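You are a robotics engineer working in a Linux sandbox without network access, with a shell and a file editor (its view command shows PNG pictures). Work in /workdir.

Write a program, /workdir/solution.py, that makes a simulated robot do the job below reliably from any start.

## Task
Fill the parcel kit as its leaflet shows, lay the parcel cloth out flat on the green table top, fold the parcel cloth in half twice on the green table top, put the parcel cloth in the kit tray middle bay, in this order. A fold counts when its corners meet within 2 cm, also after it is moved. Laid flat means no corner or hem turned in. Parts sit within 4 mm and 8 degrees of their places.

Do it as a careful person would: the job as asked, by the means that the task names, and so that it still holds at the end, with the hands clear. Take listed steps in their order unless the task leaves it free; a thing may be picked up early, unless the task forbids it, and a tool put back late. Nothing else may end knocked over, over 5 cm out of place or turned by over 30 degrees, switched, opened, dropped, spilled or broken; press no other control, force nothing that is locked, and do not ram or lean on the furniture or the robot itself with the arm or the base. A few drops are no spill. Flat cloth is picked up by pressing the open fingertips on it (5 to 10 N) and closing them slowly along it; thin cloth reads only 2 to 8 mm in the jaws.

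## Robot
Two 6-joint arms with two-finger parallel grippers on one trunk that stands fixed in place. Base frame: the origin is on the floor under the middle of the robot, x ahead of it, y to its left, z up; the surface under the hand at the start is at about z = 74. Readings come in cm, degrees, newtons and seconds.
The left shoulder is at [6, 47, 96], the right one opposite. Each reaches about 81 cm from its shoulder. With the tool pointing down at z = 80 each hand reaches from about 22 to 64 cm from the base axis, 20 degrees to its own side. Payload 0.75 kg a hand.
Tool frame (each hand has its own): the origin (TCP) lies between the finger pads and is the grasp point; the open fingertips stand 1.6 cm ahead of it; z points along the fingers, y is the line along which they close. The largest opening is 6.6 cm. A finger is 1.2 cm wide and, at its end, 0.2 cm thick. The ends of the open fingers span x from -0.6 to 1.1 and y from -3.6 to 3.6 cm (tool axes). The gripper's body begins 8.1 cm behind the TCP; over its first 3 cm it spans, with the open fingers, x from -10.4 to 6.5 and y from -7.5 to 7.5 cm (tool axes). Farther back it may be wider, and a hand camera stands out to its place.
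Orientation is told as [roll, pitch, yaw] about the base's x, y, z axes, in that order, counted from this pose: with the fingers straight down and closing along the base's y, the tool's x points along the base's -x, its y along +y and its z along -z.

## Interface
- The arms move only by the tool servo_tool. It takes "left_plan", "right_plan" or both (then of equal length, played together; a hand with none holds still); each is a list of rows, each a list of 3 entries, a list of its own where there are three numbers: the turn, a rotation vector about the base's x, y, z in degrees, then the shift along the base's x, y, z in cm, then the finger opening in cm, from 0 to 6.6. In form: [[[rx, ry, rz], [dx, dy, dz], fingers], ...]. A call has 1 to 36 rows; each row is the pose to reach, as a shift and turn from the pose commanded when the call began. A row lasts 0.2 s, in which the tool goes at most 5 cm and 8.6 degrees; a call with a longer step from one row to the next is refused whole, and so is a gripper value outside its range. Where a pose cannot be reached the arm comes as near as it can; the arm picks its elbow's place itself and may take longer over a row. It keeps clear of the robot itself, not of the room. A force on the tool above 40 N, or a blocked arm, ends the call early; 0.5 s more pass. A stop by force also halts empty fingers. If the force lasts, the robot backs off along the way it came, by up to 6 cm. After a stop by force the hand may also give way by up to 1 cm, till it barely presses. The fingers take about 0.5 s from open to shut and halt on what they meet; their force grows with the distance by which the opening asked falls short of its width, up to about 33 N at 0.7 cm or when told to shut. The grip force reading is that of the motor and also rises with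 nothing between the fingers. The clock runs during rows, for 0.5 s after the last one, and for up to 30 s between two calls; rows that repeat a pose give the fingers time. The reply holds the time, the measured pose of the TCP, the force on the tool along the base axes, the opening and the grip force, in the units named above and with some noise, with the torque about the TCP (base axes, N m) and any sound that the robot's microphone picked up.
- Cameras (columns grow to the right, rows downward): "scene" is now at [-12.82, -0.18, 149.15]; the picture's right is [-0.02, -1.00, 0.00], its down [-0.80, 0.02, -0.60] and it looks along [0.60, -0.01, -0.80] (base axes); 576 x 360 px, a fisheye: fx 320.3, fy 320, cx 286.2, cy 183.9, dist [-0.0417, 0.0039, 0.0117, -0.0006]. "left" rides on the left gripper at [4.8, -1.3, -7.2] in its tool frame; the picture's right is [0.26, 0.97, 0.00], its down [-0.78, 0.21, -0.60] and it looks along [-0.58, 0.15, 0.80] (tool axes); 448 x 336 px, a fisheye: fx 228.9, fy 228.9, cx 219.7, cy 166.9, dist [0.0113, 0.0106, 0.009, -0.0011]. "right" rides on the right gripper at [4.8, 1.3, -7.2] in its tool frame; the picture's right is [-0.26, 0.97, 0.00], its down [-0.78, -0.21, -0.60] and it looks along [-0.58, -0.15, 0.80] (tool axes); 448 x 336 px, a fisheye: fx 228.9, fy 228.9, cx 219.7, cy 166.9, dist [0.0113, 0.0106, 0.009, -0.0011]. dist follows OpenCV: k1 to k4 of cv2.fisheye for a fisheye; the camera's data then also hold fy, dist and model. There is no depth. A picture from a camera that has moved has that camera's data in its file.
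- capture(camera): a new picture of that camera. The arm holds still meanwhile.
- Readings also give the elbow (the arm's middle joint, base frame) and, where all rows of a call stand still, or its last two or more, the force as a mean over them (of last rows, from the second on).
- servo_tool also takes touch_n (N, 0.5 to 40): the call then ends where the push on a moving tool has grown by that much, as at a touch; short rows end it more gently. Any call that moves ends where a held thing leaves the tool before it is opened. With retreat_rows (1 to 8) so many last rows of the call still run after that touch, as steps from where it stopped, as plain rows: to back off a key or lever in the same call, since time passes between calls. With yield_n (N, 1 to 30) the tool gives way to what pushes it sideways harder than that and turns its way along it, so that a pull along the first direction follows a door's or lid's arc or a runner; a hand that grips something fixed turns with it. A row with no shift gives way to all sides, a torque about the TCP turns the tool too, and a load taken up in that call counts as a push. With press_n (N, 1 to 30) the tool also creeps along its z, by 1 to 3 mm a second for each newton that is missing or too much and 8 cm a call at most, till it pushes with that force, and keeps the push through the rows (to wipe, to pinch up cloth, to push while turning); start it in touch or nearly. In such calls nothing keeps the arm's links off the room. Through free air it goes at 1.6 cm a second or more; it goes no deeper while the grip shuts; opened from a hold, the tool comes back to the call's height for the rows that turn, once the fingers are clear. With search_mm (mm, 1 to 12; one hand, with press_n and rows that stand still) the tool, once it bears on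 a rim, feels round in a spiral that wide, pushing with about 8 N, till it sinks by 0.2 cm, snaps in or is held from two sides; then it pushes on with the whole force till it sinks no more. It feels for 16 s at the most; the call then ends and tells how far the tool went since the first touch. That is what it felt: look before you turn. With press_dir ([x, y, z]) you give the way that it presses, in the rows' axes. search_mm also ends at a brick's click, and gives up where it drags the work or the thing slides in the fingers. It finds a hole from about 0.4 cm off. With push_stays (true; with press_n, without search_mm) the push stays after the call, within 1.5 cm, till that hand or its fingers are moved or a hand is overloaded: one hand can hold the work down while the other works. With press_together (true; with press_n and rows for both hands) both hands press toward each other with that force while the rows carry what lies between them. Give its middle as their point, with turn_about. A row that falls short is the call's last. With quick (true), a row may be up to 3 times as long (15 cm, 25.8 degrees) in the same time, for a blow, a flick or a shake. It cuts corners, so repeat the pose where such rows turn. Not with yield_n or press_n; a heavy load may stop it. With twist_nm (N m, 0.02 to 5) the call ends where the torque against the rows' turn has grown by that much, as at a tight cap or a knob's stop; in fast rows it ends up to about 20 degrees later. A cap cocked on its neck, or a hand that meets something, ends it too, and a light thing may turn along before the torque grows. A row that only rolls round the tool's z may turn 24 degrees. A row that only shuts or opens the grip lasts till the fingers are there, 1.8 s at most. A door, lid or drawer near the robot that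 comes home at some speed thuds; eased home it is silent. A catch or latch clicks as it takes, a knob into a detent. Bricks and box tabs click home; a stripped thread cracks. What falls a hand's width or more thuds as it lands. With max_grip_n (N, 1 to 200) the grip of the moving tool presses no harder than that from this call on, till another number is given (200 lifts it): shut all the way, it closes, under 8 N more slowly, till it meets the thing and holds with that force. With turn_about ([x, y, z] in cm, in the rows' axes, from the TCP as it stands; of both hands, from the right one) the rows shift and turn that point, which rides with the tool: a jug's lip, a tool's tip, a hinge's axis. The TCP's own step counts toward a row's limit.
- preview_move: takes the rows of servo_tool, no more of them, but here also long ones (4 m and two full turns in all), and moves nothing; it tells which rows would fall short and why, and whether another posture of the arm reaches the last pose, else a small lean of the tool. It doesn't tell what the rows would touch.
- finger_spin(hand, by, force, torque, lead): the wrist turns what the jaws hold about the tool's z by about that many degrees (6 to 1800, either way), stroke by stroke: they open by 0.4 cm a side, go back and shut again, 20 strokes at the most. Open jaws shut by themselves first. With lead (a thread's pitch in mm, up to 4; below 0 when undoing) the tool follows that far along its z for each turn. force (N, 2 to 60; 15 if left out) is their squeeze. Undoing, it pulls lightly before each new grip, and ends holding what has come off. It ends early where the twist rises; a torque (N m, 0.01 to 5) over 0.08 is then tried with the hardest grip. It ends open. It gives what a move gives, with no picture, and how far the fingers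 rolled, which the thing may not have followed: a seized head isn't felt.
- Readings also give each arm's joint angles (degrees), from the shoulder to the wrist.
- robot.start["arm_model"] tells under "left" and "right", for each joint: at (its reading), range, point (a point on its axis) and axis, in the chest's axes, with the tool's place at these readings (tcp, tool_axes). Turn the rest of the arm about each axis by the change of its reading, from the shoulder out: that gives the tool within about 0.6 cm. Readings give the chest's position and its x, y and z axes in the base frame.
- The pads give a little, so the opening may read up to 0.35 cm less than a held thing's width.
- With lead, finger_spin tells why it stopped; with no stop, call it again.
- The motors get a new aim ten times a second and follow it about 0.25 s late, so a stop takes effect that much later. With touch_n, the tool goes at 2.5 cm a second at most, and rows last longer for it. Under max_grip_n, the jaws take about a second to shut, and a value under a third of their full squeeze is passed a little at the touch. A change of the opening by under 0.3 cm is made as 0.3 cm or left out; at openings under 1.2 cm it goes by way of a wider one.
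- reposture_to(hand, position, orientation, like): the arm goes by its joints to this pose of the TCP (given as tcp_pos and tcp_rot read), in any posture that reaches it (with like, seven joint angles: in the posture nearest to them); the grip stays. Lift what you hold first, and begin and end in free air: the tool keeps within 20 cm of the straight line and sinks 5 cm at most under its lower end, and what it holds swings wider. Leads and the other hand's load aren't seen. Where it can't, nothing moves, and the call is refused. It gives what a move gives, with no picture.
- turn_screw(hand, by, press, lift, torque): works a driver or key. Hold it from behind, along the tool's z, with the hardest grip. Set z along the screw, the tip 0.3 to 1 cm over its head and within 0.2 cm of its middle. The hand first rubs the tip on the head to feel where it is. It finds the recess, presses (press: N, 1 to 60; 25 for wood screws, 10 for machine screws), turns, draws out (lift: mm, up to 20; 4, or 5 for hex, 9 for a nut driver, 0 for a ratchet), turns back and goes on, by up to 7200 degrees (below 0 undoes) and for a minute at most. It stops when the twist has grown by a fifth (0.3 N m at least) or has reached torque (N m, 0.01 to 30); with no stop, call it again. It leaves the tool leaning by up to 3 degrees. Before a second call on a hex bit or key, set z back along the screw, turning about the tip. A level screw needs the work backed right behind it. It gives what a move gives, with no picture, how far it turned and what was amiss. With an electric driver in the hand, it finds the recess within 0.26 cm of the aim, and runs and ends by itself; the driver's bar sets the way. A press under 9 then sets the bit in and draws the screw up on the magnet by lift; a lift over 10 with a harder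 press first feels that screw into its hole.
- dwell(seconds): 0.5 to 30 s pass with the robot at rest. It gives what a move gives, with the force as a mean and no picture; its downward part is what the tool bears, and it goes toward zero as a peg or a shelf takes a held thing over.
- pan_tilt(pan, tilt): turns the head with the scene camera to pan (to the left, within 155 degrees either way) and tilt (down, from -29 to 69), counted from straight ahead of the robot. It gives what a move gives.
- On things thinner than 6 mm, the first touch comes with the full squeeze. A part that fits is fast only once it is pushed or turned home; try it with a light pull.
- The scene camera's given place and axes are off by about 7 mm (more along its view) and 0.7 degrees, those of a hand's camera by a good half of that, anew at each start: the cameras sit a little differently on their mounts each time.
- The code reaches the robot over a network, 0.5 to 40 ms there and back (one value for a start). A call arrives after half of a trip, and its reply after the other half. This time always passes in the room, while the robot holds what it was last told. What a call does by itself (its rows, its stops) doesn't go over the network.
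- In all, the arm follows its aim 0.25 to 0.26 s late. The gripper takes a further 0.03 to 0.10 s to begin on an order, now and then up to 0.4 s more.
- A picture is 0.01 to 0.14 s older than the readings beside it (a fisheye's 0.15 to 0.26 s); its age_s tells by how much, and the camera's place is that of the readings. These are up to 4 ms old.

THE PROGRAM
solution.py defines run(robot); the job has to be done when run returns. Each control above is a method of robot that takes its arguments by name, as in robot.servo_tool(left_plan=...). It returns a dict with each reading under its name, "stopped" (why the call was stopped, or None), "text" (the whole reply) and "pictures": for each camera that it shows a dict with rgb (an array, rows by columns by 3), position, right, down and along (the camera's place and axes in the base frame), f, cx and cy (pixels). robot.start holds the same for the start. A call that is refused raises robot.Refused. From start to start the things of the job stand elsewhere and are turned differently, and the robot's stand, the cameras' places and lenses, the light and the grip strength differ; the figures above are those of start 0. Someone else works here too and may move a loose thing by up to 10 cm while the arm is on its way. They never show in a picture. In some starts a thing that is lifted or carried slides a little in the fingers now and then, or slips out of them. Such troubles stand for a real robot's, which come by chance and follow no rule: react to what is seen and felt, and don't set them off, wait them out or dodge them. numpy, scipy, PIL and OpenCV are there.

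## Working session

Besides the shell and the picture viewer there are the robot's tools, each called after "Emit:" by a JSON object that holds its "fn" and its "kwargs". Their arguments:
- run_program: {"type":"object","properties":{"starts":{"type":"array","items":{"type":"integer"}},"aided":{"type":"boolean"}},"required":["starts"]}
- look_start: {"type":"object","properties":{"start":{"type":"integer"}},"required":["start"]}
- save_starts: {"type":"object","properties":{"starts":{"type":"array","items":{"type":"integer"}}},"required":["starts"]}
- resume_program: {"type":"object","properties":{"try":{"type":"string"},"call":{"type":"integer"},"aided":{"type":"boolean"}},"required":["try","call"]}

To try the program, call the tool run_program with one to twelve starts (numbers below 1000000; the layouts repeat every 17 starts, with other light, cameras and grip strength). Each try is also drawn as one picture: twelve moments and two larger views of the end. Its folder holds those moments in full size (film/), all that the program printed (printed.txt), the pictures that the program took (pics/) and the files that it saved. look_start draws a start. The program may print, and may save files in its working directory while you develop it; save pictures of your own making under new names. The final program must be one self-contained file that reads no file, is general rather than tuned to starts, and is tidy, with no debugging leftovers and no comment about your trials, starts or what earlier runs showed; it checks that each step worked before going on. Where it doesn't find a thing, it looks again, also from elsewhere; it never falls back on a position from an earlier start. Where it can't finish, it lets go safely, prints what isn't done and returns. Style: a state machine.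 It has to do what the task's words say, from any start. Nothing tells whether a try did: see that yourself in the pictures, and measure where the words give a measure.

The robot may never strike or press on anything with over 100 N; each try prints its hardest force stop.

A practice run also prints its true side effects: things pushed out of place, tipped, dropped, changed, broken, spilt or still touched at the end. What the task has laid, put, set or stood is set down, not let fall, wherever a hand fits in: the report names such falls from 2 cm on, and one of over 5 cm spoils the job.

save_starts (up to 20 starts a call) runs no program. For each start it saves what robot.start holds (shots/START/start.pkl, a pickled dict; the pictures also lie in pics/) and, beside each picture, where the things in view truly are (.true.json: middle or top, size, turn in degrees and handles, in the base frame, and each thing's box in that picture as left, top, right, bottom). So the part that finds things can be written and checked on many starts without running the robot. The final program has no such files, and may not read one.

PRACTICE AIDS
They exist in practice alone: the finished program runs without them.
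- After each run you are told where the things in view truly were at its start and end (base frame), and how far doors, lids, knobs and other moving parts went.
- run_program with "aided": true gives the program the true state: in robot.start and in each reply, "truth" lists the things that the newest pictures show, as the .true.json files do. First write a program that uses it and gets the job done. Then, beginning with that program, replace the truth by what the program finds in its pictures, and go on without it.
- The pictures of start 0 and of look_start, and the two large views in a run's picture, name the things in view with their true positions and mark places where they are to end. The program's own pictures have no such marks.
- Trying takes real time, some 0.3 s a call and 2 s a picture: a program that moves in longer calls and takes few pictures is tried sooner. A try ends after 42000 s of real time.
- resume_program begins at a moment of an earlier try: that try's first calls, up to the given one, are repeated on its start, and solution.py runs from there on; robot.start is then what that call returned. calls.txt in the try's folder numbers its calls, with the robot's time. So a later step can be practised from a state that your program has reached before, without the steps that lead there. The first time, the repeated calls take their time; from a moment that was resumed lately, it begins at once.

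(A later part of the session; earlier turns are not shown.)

```bash
cd /workdir && cat src/a_base.py
```

```text
"""Fills the parcel kit, then lays out, folds and stows the parcel cloth.

The job is a state machine (see Job.STATES). Lengths are cm, angles degrees,
poses 4 x 4 matrices in the base frame.
"""
import copy
import itertools
import re
import sys; sys.path.insert(0, '/workdir/dev'); import dbg; from dbg import log, snap, keep  # DBG

import cv2
import numpy as np
from scipy.optimize import least_squares

TABLE = 74.0
X, Y, Z = np.eye(3)
DOWN = np.diag([-1.0, 1.0, -1.0])
OPEN = 6.6
TIP = 1.6
PAD = np.array([0.25, 0.0, TIP])
VERBOSE = False  # DBG


class Retry(Exception):
    """A step did not work; its state may be entered again."""


# ---------------------------------------------------------------- geometry

def rot(vector):
    return cv2.Rodrigues(np.radians(np.asarray(vector, float)))[0]


def rotvec(R):
    axis = np.array([R[2, 1] - R[1, 2], R[0, 2] - R[2, 0], R[1, 0] - R[0, 1]]) / 2
    sine, cosine = np.linalg.norm(axis), (np.trace(R) - 1) / 2
    if sine < 1e-6 and cosine < 0:
        return np.degrees(cv2.Rodrigues(np.ascontiguousarray(R))[0].ravel())
    return axis / max(sine, 1e-12) * np.degrees(np.arctan2(sine, cosine))


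def turn(axis, angle):
    """Rotation matrices about base axis 0, 1 or 2, for an angle or an array of angles."""
    a = np.radians(angle)
    i, j = (axis + 1) % 3, (axis + 2) % 3
    R = np.zeros(np.shape(a) + (3, 3))
    R[..., axis, axis] = 1
    R[..., i, i] = R[..., j, j] = np.cos(a)
    R[..., j, i] = np.sin(a)
    R[..., i, j] = -np.sin(a)
    return R


def pose(p=(0, 0, 0), R=np.eye(3)):
    p = np.asarray(p, float)
    T = np.zeros(np.broadcast_shapes(p.shape[:-1], R.shape[:-2]) + (4, 4))
    T[..., :3, :3], T[..., :3, 3], T[..., 3, 3] = R, p, 1
    return T


def inv(T):
    return np.linalg.inv(T)


def pos(T):
    return T[..., :3, 3]


def apply(T, points):
    return np.asarray(points) @ np.swapaxes(T[..., :3, :3], -1, -2) + (
        pos(T) if T.ndim == 2 else pos(T)[..., None, :])


def shifted(T, by):
    return pose(pos(T) + by, T[..., :3, :3])


def norm(v):
    return np.linalg.norm(v, axis=-1)


def unit(v):
    return v / (norm(v)[..., None] + 1e-12)


def heading(v):
    return np.degrees(np.arctan2(v[..., 1], v[..., 0]))


def wrap(angle, period=360):
    return (angle + period / 2) % period - period / 2


def on_table(xy, height=0.0):
    xy = np.asarray(xy, float)[..., :2]
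    return np.concatenate([xy, np.broadcast_to(TABLE + height, xy.shape[:-1])[..., None]], -1)


def tool(yaw, pitch=0.0, roll=0.0):
    """Tool orientation; a positive pitch raises the hand camera's side."""
    return turn(2, yaw) @ turn(1, pitch) @ turn(0, roll) @ DOWN


def swing(a, b):
    """The shortest rotation that takes direction a to direction b."""
    axis = np.cross(a, b)
    return rot(unit(axis) * np.degrees(np.arctan2(norm(axis), a @ b)))


def mesh(*axes):
    return np.stack(np.meshgrid(*axes, indexing="ij"), -1).reshape(-1, len(axes))


def around(centre, radius, step):
    span = np.arange(-round(radius / step), round(radius / step) + 1) * step
    offsets = mesh(span, span)
    return np.asarray(centre)[:2] + offsets[norm(offsets) <= radius + 1e-6]


# ---------------------------------------------------------------- one arm

def finger_points(opening, depths):
    """Corners and mid-sides of both wedge-shaped fingers at these tool z."""
    points = []
    for z in depths:
        back = TIP - z
        low, high = max(-0.6 - 0.33 * back, -3.0), min(1.1 + 0.35 * back, 3.5)
        thick = min(0.2 + 0.42 * back, 3.8)
        points.append(mesh(np.linspace(low, high, 3 + int(back / 2)), opening / 2 + np.array([0, thick]), [z]))
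    one = np.vstack(points)
    return one, one * [1, -1, 1]


def lowest_tip(poses, opening=0.0):
    return apply(poses, mesh((-0.6, 1.1), (-opening / 2, opening / 2), [TIP]))[..., 2].min(-1)


def backed(poses, distance):
    return poses @ pose(-distance * Z)


class Arm:
    """Kinematics, shape, calibration and servo state of one arm."""

    BODY = np.array([[x, y, -9.2, 2.4] for x in (-1.3, 1.3) for y in (-5.6, -2.8, 0, 2.8, 5.6)]
                    + [[-8.6, 0, -11.3, 3.0], [-5.0, 0, -12.0, 1.8], [5.2, 0, -7.9, 2.0]]
                    + [[0, 0, z, 4.0] for z in (-13.5, -17.0, -20.5)])

    def __init__(self, name, start):
        model = start["arm_model"][name]
        points, at = np.array(model["point"]), np.array(model["at"])
        self.name = name
        self.sign = np.sign(model["axis"][0][2])
        self.shoulder = points[1] + start["chest position"]
        upper = points[3] - points[1]
        self.lengths = norm(np.array([upper, points[5] - points[3], model["tcp"] - points[5]]))
        outward = upper @ turn(2, self.sign * at[0])[:, 0]
        self.crank = np.degrees(np.arctan2(outward, upper[2])) - at[1]
        self.low, self.high = np.array(model["range"])[[0, 1, 3, 4, 5, 6]].T + [[3], [-3]]
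        self.low[[0, 2, 3, 4]], self.high[[0, 2, 3]] = (-100, 21, -110, 13), (110, 160, 110)
        self.offsets = np.zeros(6)
        self.read(start)
        mount = inv(self.fk(self.q)) @ camera_pose(start["pictures"][name])
        self.mount = pose((4.83, 1.28 * np.sign(mount[1, 3]), -7.25), mount[:3, :3])
        self.command = pose(np.array(start[name + "_tcp_pos"]) + 0.9 * Z, DOWN)
        self.grip = OPEN
        self.load = self.held = self.taken = self.sight = None
        self.verified = False
        self.leads = np.zeros(6)
        # Per joint: friction's dead band, sag per N m of weight, and what else it trails by just here.
        self.trail = np.array([[0.23, 0.43, 0.43, 0.14, 0.11, 0.38], [0, 0.14, 0.15, 0.9, 0.9, 0], [0] * 6])
        self.doubt = np.diag(np.r_[[0.3] * 6, 0.25 * self.trail[0], [0, 0.04, 0.04, 0.4, 0.4, 0.4], [0.1] * 6] ** 2)
        self.park = pose([24, 58 * np.sign(self.shoulder[1]), 106], tool(20 * np.sign(self.shoulder[1])))

    def read(self, reply):
        roll, pitch, yaw = reply[self.name + "_tcp_rot"]
        self.q = self.ik(pose(reply[self.name + "_tcp_pos"], tool(yaw, pitch, roll)))[0]
        self.width = reply[self.name + "_gripper_width"]
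        self.force = np.array(reply[self.name + "_contact_force"])

    @property
    def joints(self):
        return self.q + self.offsets

    @property
    def tcp(self):
        return self.fk(self.joints)

    def chain(self, q):
        """Elbow, wrist and tool pose."""
        yaw = turn(2, self.sign * q[..., 0])
        elbow = self.shoulder + self.lengths[0] * (yaw @ turn(1, q[..., 1] + self.crank))[..., 2]
        forearm = yaw @ turn(1, q[..., 1] + q[..., 2])
        wrist = elbow + self.lengths[1] * forearm[..., 2]
        R = forearm @ turn(2, self.sign * q[..., 3]) @ turn(1, q[..., 4]) @ turn(2, self.sign * q[..., 5])
        return elbow, wrist, pose(wrist + self.lengths[2] * R[..., 2], R)

    def fk(self, q):
        return self.chain(q)[2]

    def ik(self, T):
        """Joint angles, and how many degrees they keep from their limits (below 0: out of reach)."""
        upper, fore, hand = self.lengths
        wrist = pos(T) - hand * T[..., :3, 2] - self.shoulder
        cosine = (norm(wrist) ** 2 - upper ** 2 - fore ** 2) / (2 * upper * fore)
        bend = np.arccos(np.clip(cosine, -1, 1))
        lean = (np.arctan2(norm(wrist[..., :2]), wrist[..., 2])
                - np.arctan2(fore * np.sin(bend), upper + fore * np.cos(bend)))
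        yaw, lean, bend = heading(wrist), np.degrees(lean), np.degrees(bend)
        M = np.swapaxes(turn(2, yaw) @ turn(1, lean + bend), -1, -2) @ T[..., :3, :3]
        q = np.stack([self.sign * yaw, lean - self.crank, bend + self.crank,
                      self.sign * heading(M[..., :, 2]),
                      np.degrees(np.arccos(np.clip(M[..., 2, 2], -1, 1))),
                      self.sign * np.degrees(np.arctan2(M[..., 2, 1], -M[..., 2, 0]))], -1)
        return q, np.minimum(q - self.offsets - self.low, self.high + self.offsets - q).min(-1)

    def balls(self, T, opening):
        """Centres and radii of balls that cover the arm with its tool at T."""
        fingers = np.vstack(finger_points(opening, (TIP, 0.7, -0.3, -1.5, -3.0, -4.5, -6.0)))
        elbow, wrist, _ = self.chain(self.ik(T)[0])
        share = np.linspace(0, 1, 7)[:, None]
        links = [a[..., None, :] * (1 - share) + b[..., None, :] * share
                 for a, b in ((wrist, elbow), (elbow, (elbow + self.shoulder) / 2))]
        centres = np.concatenate([apply(T, np.vstack([fingers, self.BODY[:, :3]]))] + links, -2)
        return centres, np.r_[np.zeros(len(fingers)), self.BODY[:, 3], [4.0] * 14]

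    def hand(self, T):
        """The balls that cover the open hand alone."""
        centres, radii = self.balls(T, OPEN)
        return centres[:-14], radii[:-14]

    def line(self, A, B, step=3.0):
        """Joint angles along the straight way from A to B, with gentle ends."""
        spin = rotvec(B[:3, :3] @ A[:3, :3].T)
        shares = eased(max(norm(pos(B) - pos(A)) / step, norm(spin) / min(6.5, 4 * step)))
        return self.ik(np.array([pose(pos(A) + s * (pos(B) - pos(A)), rot(s * spin) @ A[:3, :3]) for s in shares]))[0]

    def sweep(self, a, b):
        """Joint angles along the straight way from joint angles a to b."""
        T = self.fk(np.linspace(a, b, 13))
        spins = [norm(rotvec(R)) for R in T[1:, :3, :3] @ T[:-1, :3, :3].swapaxes(1, 2)]
        rows = 12 * max(norm(np.diff(pos(T), axis=0)).max() / 3.8, max(spins) / 6.5)
        return a + eased(rows)[:, None] * (b - a)

    def weight(self, q):
        """The torque of the arm's weight on each joint."""
        elbow, wrist, T = self.chain(q)
        yaw = turn(2, self.sign * q[..., 0])
        forearm = yaw @ turn(1, q[..., 1] + q[..., 2])
        masses = (((self.shoulder + elbow) / 2, 0.8), ((elbow + wrist) / 2, 0.73), (wrist, 0.12),
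                  (apply(T, [[-0.5, 0, -11]])[..., 0, :], 0.75))
        joints = ((yaw[..., 1], self.shoulder, 0), (yaw[..., 1], elbow, 1), (self.sign * forearm[..., 2], wrist, 3),
                  ((forearm @ turn(2, self.sign * q[..., 3]))[..., 1], wrist, 3), (self.sign * T[..., :3, 2], wrist, 3))
        torques = [sum(-0.0981 * mass * np.cross(axis, centre - point)[..., 2] for centre, mass in masses[first:])
                   for axis, point, first in joints]
        return np.stack([0 * torques[0]] + torques, -1)

    def pressing(self, q, force):
        """The joint angles to aim at so that the tool, held up at q, presses straight down."""
        levers = np.degrees(self.fk(q + 0.01 * np.eye(6))[:, 2, 3] - self.fk(q)[2, 3])
        return q - force * levers * self.trail[1]

    def commands(self, path):
        """The poses to command for a path, leading each joint by what it trails."""
        moves = np.diff(np.vstack([self.joints, path]), axis=0)
        leads = np.sign(moves) * (np.abs(moves) > 0.012)
        for k in range(1, len(path)):
            if not moves[k].any():
                leads[k] = leads[k - 1]
        if np.abs(moves).sum(0).max() < 1:
            leads *= np.where(leads * self.leads < 0, 0.65, 1)
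        self.leads = leads[-1]
        share = np.exp(-np.abs(moves).sum(0).max() / 40)
        kept = np.r_[np.ones(18), [share] * 6]
        self.trail[2] *= share
        self.doubt = self.doubt * np.outer(kept, kept) + (1 - share ** 2) * np.diag(
            np.r_[np.zeros(6), 0.15 * self.trail[0], np.zeros(6), [0.11] * 6] ** 2)
        band, sag, rest = self.trail
        return self.fk(path - self.offsets + leads * band - sag * self.weight(path) - rest)

    def learn(self, moved):
        """Updates the supposed command and the trailing from where a free move came to rest."""
        q = self.ik(self.command)[0]
        slopes = [(self.ik(nudged(self.command, 0.01 * e))[0] - q) / 0.01 for e in np.eye(6)]
        factors = np.array([-np.sign(self.leads), self.weight(self.joints), np.ones(6)])
        H = np.hstack([np.array(slopes).T] + [np.diag(f) for f in factors])
        noise = np.diag(np.where((self.leads * moved > 0.03) & (np.abs(self.leads) == 1), 0.05, 1.5 * self.trail[0]) ** 2)
        miss = self.q - q - (factors * self.trail).sum(0)
        spread = H @ self.doubt @ H.T + noise
        log('learn', self.name, miss, 'band', self.trail[0], 'sag', self.trail[1], 'F', self.force) if VERBOSE else 0  # DBG
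        if miss @ inv(spread) @ miss > 60:
            log('learn: outlier', self.name, miss)  # DBG
            self.command = self.fk(q + miss)
            self.distrust()
            return
        gain = self.doubt @ H.T @ inv(spread)
        self.command = nudged(self.command, gain[:6] @ miss)
        self.trail += (gain[6:] @ miss).reshape(3, 6)
        self.trail[0] = np.clip(self.trail[0], 0.02, 1.0)
        self.doubt += np.diag([1e-5] * 6 + [1e-4] * 6 + [0] * 6 + [3e-4] * 6) - gain @ H @ self.doubt

    def resync(self):
        """After a stop the command is only known to be near the reading."""
        self.command = self.fk(self.q - self.trail[1] * self.weight(self.joints))
        self.distrust()

    def distrust(self):
        self.doubt[:6], self.doubt[:, :6] = 0, 0
        self.doubt[:6, :6] = np.diag([1.5] * 3 + [0.8] * 3) ** 2


def nudged(T, by):
    return pose(pos(T) + by[3:], T[:3, :3] @ rot(by[:3]))


def eased(rows):
    """Shares of a way that takes so many rows at full speed, slower at both ends."""
    steps = np.r_[0.45, np.ones(int(np.ceil(max(rows - 1.2, 0)))), 0.55, 0.2]
    return np.cumsum(steps) / steps.sum()


def camera_pose(picture):
    u, _, v = np.linalg.svd(np.array([picture["right"], picture["down"], picture["along"]], float).T)
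    return pose(picture["position"], u @ v)
```

```bash
cd /workdir && for s in 63 64 65 66 69 70 72 74; do echo "== $s"; grep -E "\] (pair|fetch|lay|STATE spread)" runs/017_start$s/log.txt | cut -c1-150 | head -12; done; cat dev/ck.py; cat dev/fake.py
```

```text
== 63
[84 222] STATE spread CHECKPOINT 84 51.56 -23.36 222.30
[84 222] fetch left [50.5   2.84 74.  ] [28.38  7.78 75.  ]
[111 281] STATE spread CHECKPOINT 111 46.92 -20.27 280.60
[111 281] pair 2.15 1.40 1.00 ((left [25.2   7.16] 15.99 0.10) (right [ 43.13 -20.31] 73.76 0.31))
[127 318] lay 28.85 1.00 23.70 26.50 0 0 (P(26.52 20.60 75.69|x 135.5|z -0.148 0.146 -0.978) P(26.52 -8.60 75.69|x -134.8|z -0.146 -0.148 -0.978))
[142 345] STATE spread CHECKPOINT 142 39.67 -20.10 344.60
[142 345] pair 0.28 2.85 1.00 ((left [ 24.15 -12.62] 37.16 0.20) (right [ 50.23 -14.44] 129.14 0.39))
[157 376] lay 21.38 1.00 23.70 36.50 3.50 3 None
[168 401] STATE spread CHECKPOINT 168 35.92 -7.81 401.40
[168 401] pair 2.75 1.14 -1.00 ((left [47.01 17.17] -163.69 0.25) (right [35.22 -7.72] 55.49 0.04))
[185 436] lay 22.69 -1.00 24.75 24.00 0 0 (P(48.70 17.30 75.64|x 45.3|z 0.049 0.050 -0.998) P(48.49 -4.65 75.79|x -69.2|z -0.074 0.194 -0.978))
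[200 460] STATE spread CHECKPOINT 200 39.45 -17.03 460.00
== 64
[97 266] STATE spread CHECKPOINT 97 50.30 -30.07 266.10
[97 266] pair 2.29 3.57 -1.00 ((left [41.74 -1.86] -60.75 0.25) (right [ 65.73 -16.7 ] -176.21 0.43))
[119 303] lay 37.46 -1.00 19.20 26.10 0 0 (P(45.12 27.86 75.60|x 44.6|z 0.000 0.000 -1.000) P(45.25 -9.38 75.64|x -44.7|z 0.050 -0.049 -0.998))
[133 324] STATE spread CHECKPOINT 133 46.40 -21.82 324.50
[133 324] pair 0.07 1.90 1.00 ((left [26.34 23.49] -22.37 0.67) (right [42.23 -7.22] 66.77 0.10))
[148 355] lay 29.57 1.00 19.20 26.10 0 0 (P(21.71 20.79 75.88|x 0.0|z -0.342 -0.000 -0.940) P(22.53 -8.70 75.67|x -164.6|z -0.511 -0.141 -0.848))
[169 388] STATE spread CHECKPOINT 169 35.82 -23.84 387.90
[169 388] fetch left [46.72 15.73 74.  ] [41.96 -3.74 75.  ]
[194 433] STATE spread CHECKPOINT 194 37.22 -11.20 432.90
[194 433] pair 2.43 1.82 1.00 ((left [33.61 21.75] -89.95 0.57) (right [22.06  5.58] -24.21 0.01))
[209 457] lay 16.71 1.00 20.25 24.00 3.50 0 (P(27.12 14.14 75.67|x 149.6|z 0.060 -0.035 -0.998) P(26.58 -2.53 75.60|x 46.0|z 0.000 0.000 -1.000))
[226 485] STATE spread CHECKPOINT 226 51.00 -22.46 484.70
== 65
[86 228] STATE spread CHECKPOINT 86 47.65 -21.78 227.60
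[86 228] pair -0.18 3.32 -1.00 ((left [38.99  3.88] -66.97 0.40) (right [61.76 -4.7 ] -152.78 0.51))
[113 275] lay 41.70 -1.00 24.59 23.00 0 0 (P(47.41 29.97 75.60|x 45.4|z 0.000 0.000 -1.000) P(47.54 -11.51 75.64|x -44.8|z 0.049 -0.049 -0.998))
[127 297] STATE spread CHECKPOINT 127 43.82 -23.79 296.60
[127 297] pair 0.24 1.47 1.00 ((left [29.9  22.01] -17.68 0.38) (right [ 47.91 -10.54] 111.74 0.18))
[150 332] lay 33.12 1.00 23.04 26.10 0 0 (P(25.32 26.06 75.79|x -15.2|z -0.201 0.054 -0.978) P(26.03 -7.27 75.71|x -134.5|z -0.240 -0.244 -0.940))
[170 363] STATE spread CHECKPOINT 170 33.01 -19.11 362.90
[170 363] pair 2.80 7.14 1.00 ((left [21.16 27.27] -41.61 0.30) (right [ 22.95 -11.49] 84.81 0.03))
[184 392] lay 35.62 1.00 23.04 26.10 0 0 (P(25.82 27.24 75.69|x 149.3|z -0.179 0.106 -0.978) P(25.30 -8.53 75.79|x 1.7|z -0.208 -0.006 -0.978))
[201 420] STATE spread CHECKPOINT 201 29.84 -19.76 420.20
[201 420] pair -0.37 3.27 1.00 ((left [21.39 27.42] -30.27 0.71) (right [24.63 -9.52] 66.41 0.03))
[215 449] lay 34.49 1.00 23.04 26.10 0 0 (P(25.32 26.74 75.79|x -15.5|z -0.200 0.056 -0.978) P(25.33 -8.16 75.79|x 16.5|z -0.199 -0.059 -0.978))
== 66
[87 229] STATE spread CHECKPOINT 87 49.30 -28.11 229.10
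[87 229] pair 3.17 2.27 -1.00 ((left [35.85 -3.49] -69.81 0.06) (right [ 59.3  -13.38] -157.50 0.13))
[109 264] lay 35.85 -1.00 23.00 26.10 0 0 (P(48.92 27.05 75.60|x 44.9|z 0.000 0.000 -1.000) P(49.41 -8.93 75.67|x 135.2|z 0.050 -0.049 -0.998))
[124 292] STATE spread CHECKPOINT 124 50.54 -21.43 291.50
[124 292] pair 2.36 2.20 1.00 ((left [35.26  7.33] 17.43 0.03) (right [50.74 -9.99] 80.68 0.06))
[139 315] lay 20.16 1.00 23.00 34.50 0 0 (P(25.36 16.45 75.79|x -30.0|z -0.180 0.104 -0.978) P(25.99 -4.09 75.71|x -134.3|z -0.239 -0.245 -0.940))
[160 348] STATE spread CHECKPOINT 160 55.31 -22.60 348.20
[160 348] pair 1.62 2.51 1.00 ((left [22.54 19.15] -36.39 0.10) (right [21.29 -5.17] 40.22 0.24))
[176 380] lay 20.20 1.00 23.00 32.50 0 0 (P(25.99 16.11 75.71|x 134.9|z -0.241 0.242 -0.940) P(25.36 -4.47 75.79|x 30.4|z -0.179 -0.105 -0.978))
[197 412] STATE spread CHECKPOINT 197 52.29 -22.49 412.00
[197 412] pair 1.39 1.46 1.00 ((left [24.07 18.95] -39.77 0.17) (right [23.94 -4.87] 29.24 0.15))
[213 443] lay 21.50 1.00 23.00 32.50 3.50 3 None
== 69
[89 231] STATE spread CHECKPOINT 89 50.52 -24.73 231.10
[89 231] pair 1.94 4.75 -1.00 ((left [42.77  0.4 ] -68.38 0.05) (right [ 67.08 -10.67] -167.84 0.54))
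[113 274] lay 41.94 -1.00 25.91 23.00 0 0 (P(48.73 30.10 75.60|x 44.5|z 0.000 0.000 -1.000) P(49.29 -11.88 75.67|x 150.6|z 0.061 -0.034 -0.998))
[128 298] STATE spread CHECKPOINT 128 45.62 -3.20 297.60
[128 298] pair 0.02 1.43 1.00 ((left [50.09 34.72] -111.64 0.16) (right [29.01  3.41] 12.13 0.49))
[142 322] lay 34.73 1.00 24.36 26.10 0 0 (P(27.28 26.75 75.67|x 134.1|z -0.097 0.100 -0.990) P(27.28 -8.15 75.67|x -134.6|z -0.098 -0.099 -0.990))
[162 353] STATE spread CHECKPOINT 162 32.12 -21.25 353.30
[162 353] pair -0.31 3.35 1.00 ((left [22.42 26.72] -54.71 0.06) (right [ 24.26 -12.06] 51.66 0.69))
[175 382] lay 34.85 1.00 24.36 26.10 0 0 (P(27.58 26.60 75.60|x 149.7|z 0.000 0.000 -1.000) P(26.83 -8.43 75.74|x 30.6|z -0.120 -0.071 -0.990))
[190 409] STATE spread CHECKPOINT 190 50.83 -21.06 408.80
[190 409] pair -1.45 2.90 -1.00 ((left [42.7  27.63] -119.73 0.58) (right [53.89 -6.25] 146.72 0.68))
[206 440] lay 36.24 -1.00 24.36 26.10 0 0 (P(50.28 27.25 75.60|x 44.2|z 0.000 0.000 -1.000) P(50.56 -8.88 75.67|x -29.2|z 0.121 -0.068 -0.990))
== 70
[91 242] STATE spread CHECKPOINT 91 49.33 -18.47 242.20
[91 242] pair 1.72 1.42 1.00 ((left [37.71  3.78] 9.85 0.09) (right [ 44.59 -14.09] 53.90 0.60))
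[108 270] lay 16.51 1.00 20.25 24.00 3.50 3 None
[119 294] STATE spread CHECKPOINT 119 33.85 -12.08 293.70
[119 294] pair 2.45 2.01 1.00 ((left [27.76 14.92] -52.70 0.15) (right [25.01 -6.78] 50.77 0.18))
[137 326] lay 22.08 1.00 20.25 24.00 0 0 (P(23.54 16.86 75.67|x 149.0|z -0.454 0.273 -0.848) P(22.91 -5.13 75.91|x 15.1|z -0.393 -0.106 -0.914))
[154 354] STATE spread CHECKPOINT 154 25.95 -17.77 353.90
[154 354] pair -0.58 5.37 -1.00 ((left [50.06 -3.1 ] 145.30 0.72) (right [20.39 -6.97] 45.88 0.55))
[171 392] lay 26.83 -1.00 19.20 38.50 0 0 (P(45.83 19.71 75.74|x -150.6|z 0.121 0.068 -0.990) P(45.17 -7.20 75.60|x -59.7|z 0.000 0.000 -1.000))
[192 424] STATE spread CHECKPOINT 192 24.25 -12.33 423.80
[192 424] fetch right [44.27 -6.81 74.  ] [41.45 -4.16 75.  ]
[217 470] STATE spread CHECKPOINT 217 48.93 -16.75 470.10
== 72
[88 241] STATE spread CHECKPOINT 88 52.13 -34.72 241.10
[88 241] fetch right [ 45.66 -13.05  74.  ] [30.18  9.86 75.  ]
[112 288] STATE spread CHECKPOINT 112 53.45 -18.29 288.40
[112 288] pair 0.45 1.32 1.00 ((left [26.36 10.85] -0.69 0.08) (right [ 38.2  -24.77] 60.17 0.43))
[125 316] lay 32.99 1.00 23.70 26.10 0 0 (P(25.98 25.98 75.79|x -14.9|z -0.201 0.053 -0.978) P(26.52 -7.37 75.69|x -134.7|z -0.146 -0.148 -0.978))
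[140 343] STATE spread CHECKPOINT 140 44.97 -19.98 342.90
[140 343] pair -1.65 2.20 1.00 ((left [24.36 28.07] -44.89 0.22) (right [23.64 -9.94] 41.67 0.67))
[154 371] lay 35.29 1.00 23.70 26.10 0 0 (P(26.61 27.05 75.70|x 133.7|z -0.191 0.199 -0.961) P(26.18 -8.66 75.74|x 30.8|z -0.120 -0.071 -0.990))
== 74
[87 228] STATE spread CHECKPOINT 87 49.55 -25.99 227.80
[87 228] pair 2.12 1.75 1.00 ((left [43.57  1.39] -75.80 0.04) (right [ 43.36 -19.76] 35.74 0.49))
[127 291] lay 34.12 1.00 23.37 26.10 0 0 (P(26.28 26.46 75.70|x 133.9|z -0.191 0.199 -0.961) P(26.28 -7.86 75.70|x -134.1|z -0.192 -0.198 -0.961))
[148 323] STATE spread CHECKPOINT 148 33.05 -20.72 323.20
[148 323] pair -0.42 3.72 -1.00 ((left [51.67 -3.93] 154.81 0.61) (right [ 23.33 -11.43] 49.98 0.58))
[165 358] lay 27.32 -1.00 23.37 38.50 0 0 (P(49.29 19.48 75.60|x 44.0|z 0.000 0.000 -1.000) P(49.16 -7.13 75.74|x -59.0|z -0.072 0.119 -0.990))
[185 387] STATE spread CHECKPOINT 185 30.66 -17.72 386.80
[185 387] pair -1.84 5.73 1.00 ((left [21.86 -8.05] 52.21 0.45) (right [52.67 -7.32] 139.54 0.79))
[201 423] lay 25.89 1.00 23.37 26.50 0 0 (P(26.28 19.04 75.70|x 133.1|z -0.188 0.201 -0.961) P(26.27 -7.04 75.70|x -135.5|z -0.196 -0.193 -0.961))
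[216 448] STATE spread CHECKPOINT 216 39.24 -20.46 448.40
[216 448] fetch right [26.56 -9.16 74.  ] [28.42 -1.85 75.  ]
[234 488] STATE spread CHECKPOINT 234 40.01 -14.31 487.50
# load a checkpoint offline: job=load('009_start15',36)
import sys,pickle,json,glob,time; sys.path.insert(0,'/workdir/dev')
import dbg; dbg.QUIET[0]=True
import lib; from lib import *
from PIL import Image
from cam import mont
class R:
    class Refused(Exception): pass
def load(run,n):
    fs=sorted(glob.glob(f'/workdir/runs/{run}/keep/ck*.pkl')); f=[f for f in fs if int(f[-8:-4])<=n][-1]
    return dbg.restore(f,R(),vars(lib))[0]
def shot(job,run,name):
    """the program's picture pics/NAME as a view"""
    p=json.load(open(f'/workdir/runs/{run}/pics/{name}.json')); p['rgb']=np.array(Image.open(f'/workdir/runs/{run}/pics/{name}.png').convert('RGB')); return p
def view_at(run,n,width=6.6,job=None):
    d=f'/workdir/runs/{run}'; caps=[int(l.split()[0]) for l in open(d+'/calls.txt') if ' capture' in l]
    pics=[f.split('/')[-1][:-4] for f in sorted(glob.glob(d+'/pics/*.png')) if '/000_' not in f]
    job=job or load(run,n-1); name=pics[caps.index(n)]; p=shot(job,run,name)
    if 'scene' in name: return job,View(p,job.rig.calibration.scene if job.rig.calibration else camera_pose(p),job.rig.reference)
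    a=getattr(job.rig,name[4:]); m0=job.rig.calibration.mounts[job.rig.arms.index(a)]
    st=pickle.load(open(f'/workdir/shots/{int(run.split("start")[1])}/start.pkl','rb')); a0=Arm(a.name,st)
    off=pos(camera_pose(st['pictures'][a.name]))-pos(a0.fk(a0.q)@m0)
    a.q=a.ik(shifted(camera_pose(p),-off)@inv(m0))[0]
    v=View(p,a.tcp@a.mount,job.rig.reference); v.arm=a; v.hide_fingers(a.tcp,width); return job,v
# kinematic stand-in for the robot, to catch coding errors
import sys,pickle,json; sys.path.insert(0,'/workdir/dev')
import dbg; dbg.ECHO[0]=True
import numpy as np
def make(G,s,filled=True):
    import t11
    for k in ('Rig','Finder','Kit','View','LEAFLET','Heap','Chart'): setattr(t11,k,G[k])
    rig,f,kit=t11.build(s); start=rig.robot.start
    truth=json.load(open(f'/workdir/shots/{s}/pics/000_scene.true.json'))['things']
    from scipy.spatial.transform import Rotation as Ro
    class Fake:
        class Refused(Exception): pass
        def __init__(s): s.start=start; s.T={a.name:a.park.copy() for a in rig.arms}; s.w={a.name:6.6 for a in rig.arms}; s.t=0
        def reply(s,**k):
            r=dict(time=s.t,stopped=None,text='',truth=truth,**k)
            for n,T in s.T.items():
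                r[n+'_tcp_pos']=T[:3,3].tolist(); r[n+'_tcp_rot']=Ro.from_matrix(T[:3,:3]@G['DOWN']).as_euler('xyz',True).tolist(); r[n+'_gripper_width']=max(s.w[n],.45); r[n+'_contact_force']=[0,0,0]
            return r
        def servo_tool(s,left_plan=None,right_plan=None,**o):
            for n,p in (('left',left_plan),('right',right_plan)):
                if p:
                    assert len(p)<=36
                    a=np.array([[0]*6]+[r[0]+r[1] for r in p]); d=np.diff(a,axis=0); assert G['norm'](d[:,3:]).max()<5.01 and G['norm'](d[:,:3]).max()<8.7
                    s.T[n]=G['pose'](s.T[n][:3,3]+p[-1][1],G['rot'](p[-1][0])@s.T[n][:3,:3]); s.w[n]=p[-1][2]
            s.t+=.5+.2*len(left_plan or right_plan); return s.reply()
        def capture(s,camera):
            p=dict(start['pictures'][camera])
            if getattr(s,'poly',None) is not None:
                import cv2
                h,w=p['rgb'].shape[:2]; a=getattr(rig,camera,None); F=a.tcp@a.mount if a else G['camera_pose'](p)
                uv=np.stack(np.meshgrid(np.arange(w),np.arange(h)),-1).reshape(-1,1,2).astype(np.float64)
                d=cv2.fisheye.undistortPoints(uv,np.array([[p['f'],0,p['cx']],[0,p['fy'],p['cy']],[0,0,1]]),np.array(p['dist'],float))[:,0]
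                d=np.c_[d,np.ones(len(d))]@F[:3,:3].T; P=F[:3,3]+d*((74.15-F[2,3])/np.minimum(d[:,2],-1e-3))[:,None]
                m=np.zeros((2000,2000),np.uint8); cv2.fillPoly(m,[np.int32((np.array(s.poly)[:,:2]+(0,100))*10)],1)
                c=np.clip(np.int32((P[:,:2]+(0,100))*10),0,1999); ins=m[c[:,1],c[:,0]].reshape(h,w,1)
                p['rgb']=np.uint8(np.where(ins,(215,205,180),(85,125,95)))
                if a:
                    v=G['View'](p,F); [v.hide(G['apply'](a.tcp,x)) for x in G['finger_points'](a.width,(1.6,-5,-7))]; p['rgb'][v.hidden>0]=(40,40,36)
            return s.reply(pictures={camera:p})
        def pan_tilt(s,**k): return s.reply()
        def dwell(s,**k): return s.reply()
    rig.robot=Fake()
    for a in rig.arms: a.command=a.park.copy(); a.trail[:]=0; a.learn=lambda m:None
    job=G['Job'].__new__(G['Job']); job.__init__(rig.robot); job.rig,job.finder,job.kit=rig,f,kit; job.cloth=G['Cloth'](rig,f); f.front=max(17.9,f.tray.T[0,3]-17); f.overview=lambda: None; f.follow=lambda *a: None; rig.robot.truth=truth
    for a in rig.arms+[None]: rig.picture(a)
    while kit.slot and filled:
        sl=kit.slot; t=next(t for t in rig.things if t.shape is not None and getattr(t.shape,'name','')==sl.shape.name and not t.placed); t.T,t.placed,sl.thing=sl.T,True,t
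    return job
if __name__=='__main__':
    G={'__name__':'x'}; exec(compile(open('/workdir/solution.py').read(),'/workdir/solution.py','exec'),G)
    for s in eval(sys.argv[1]):
        job=make(G,s); print('==',s,job.STATES[sys.argv[2] if len(sys.argv)>2 else 'finish'](job))
```

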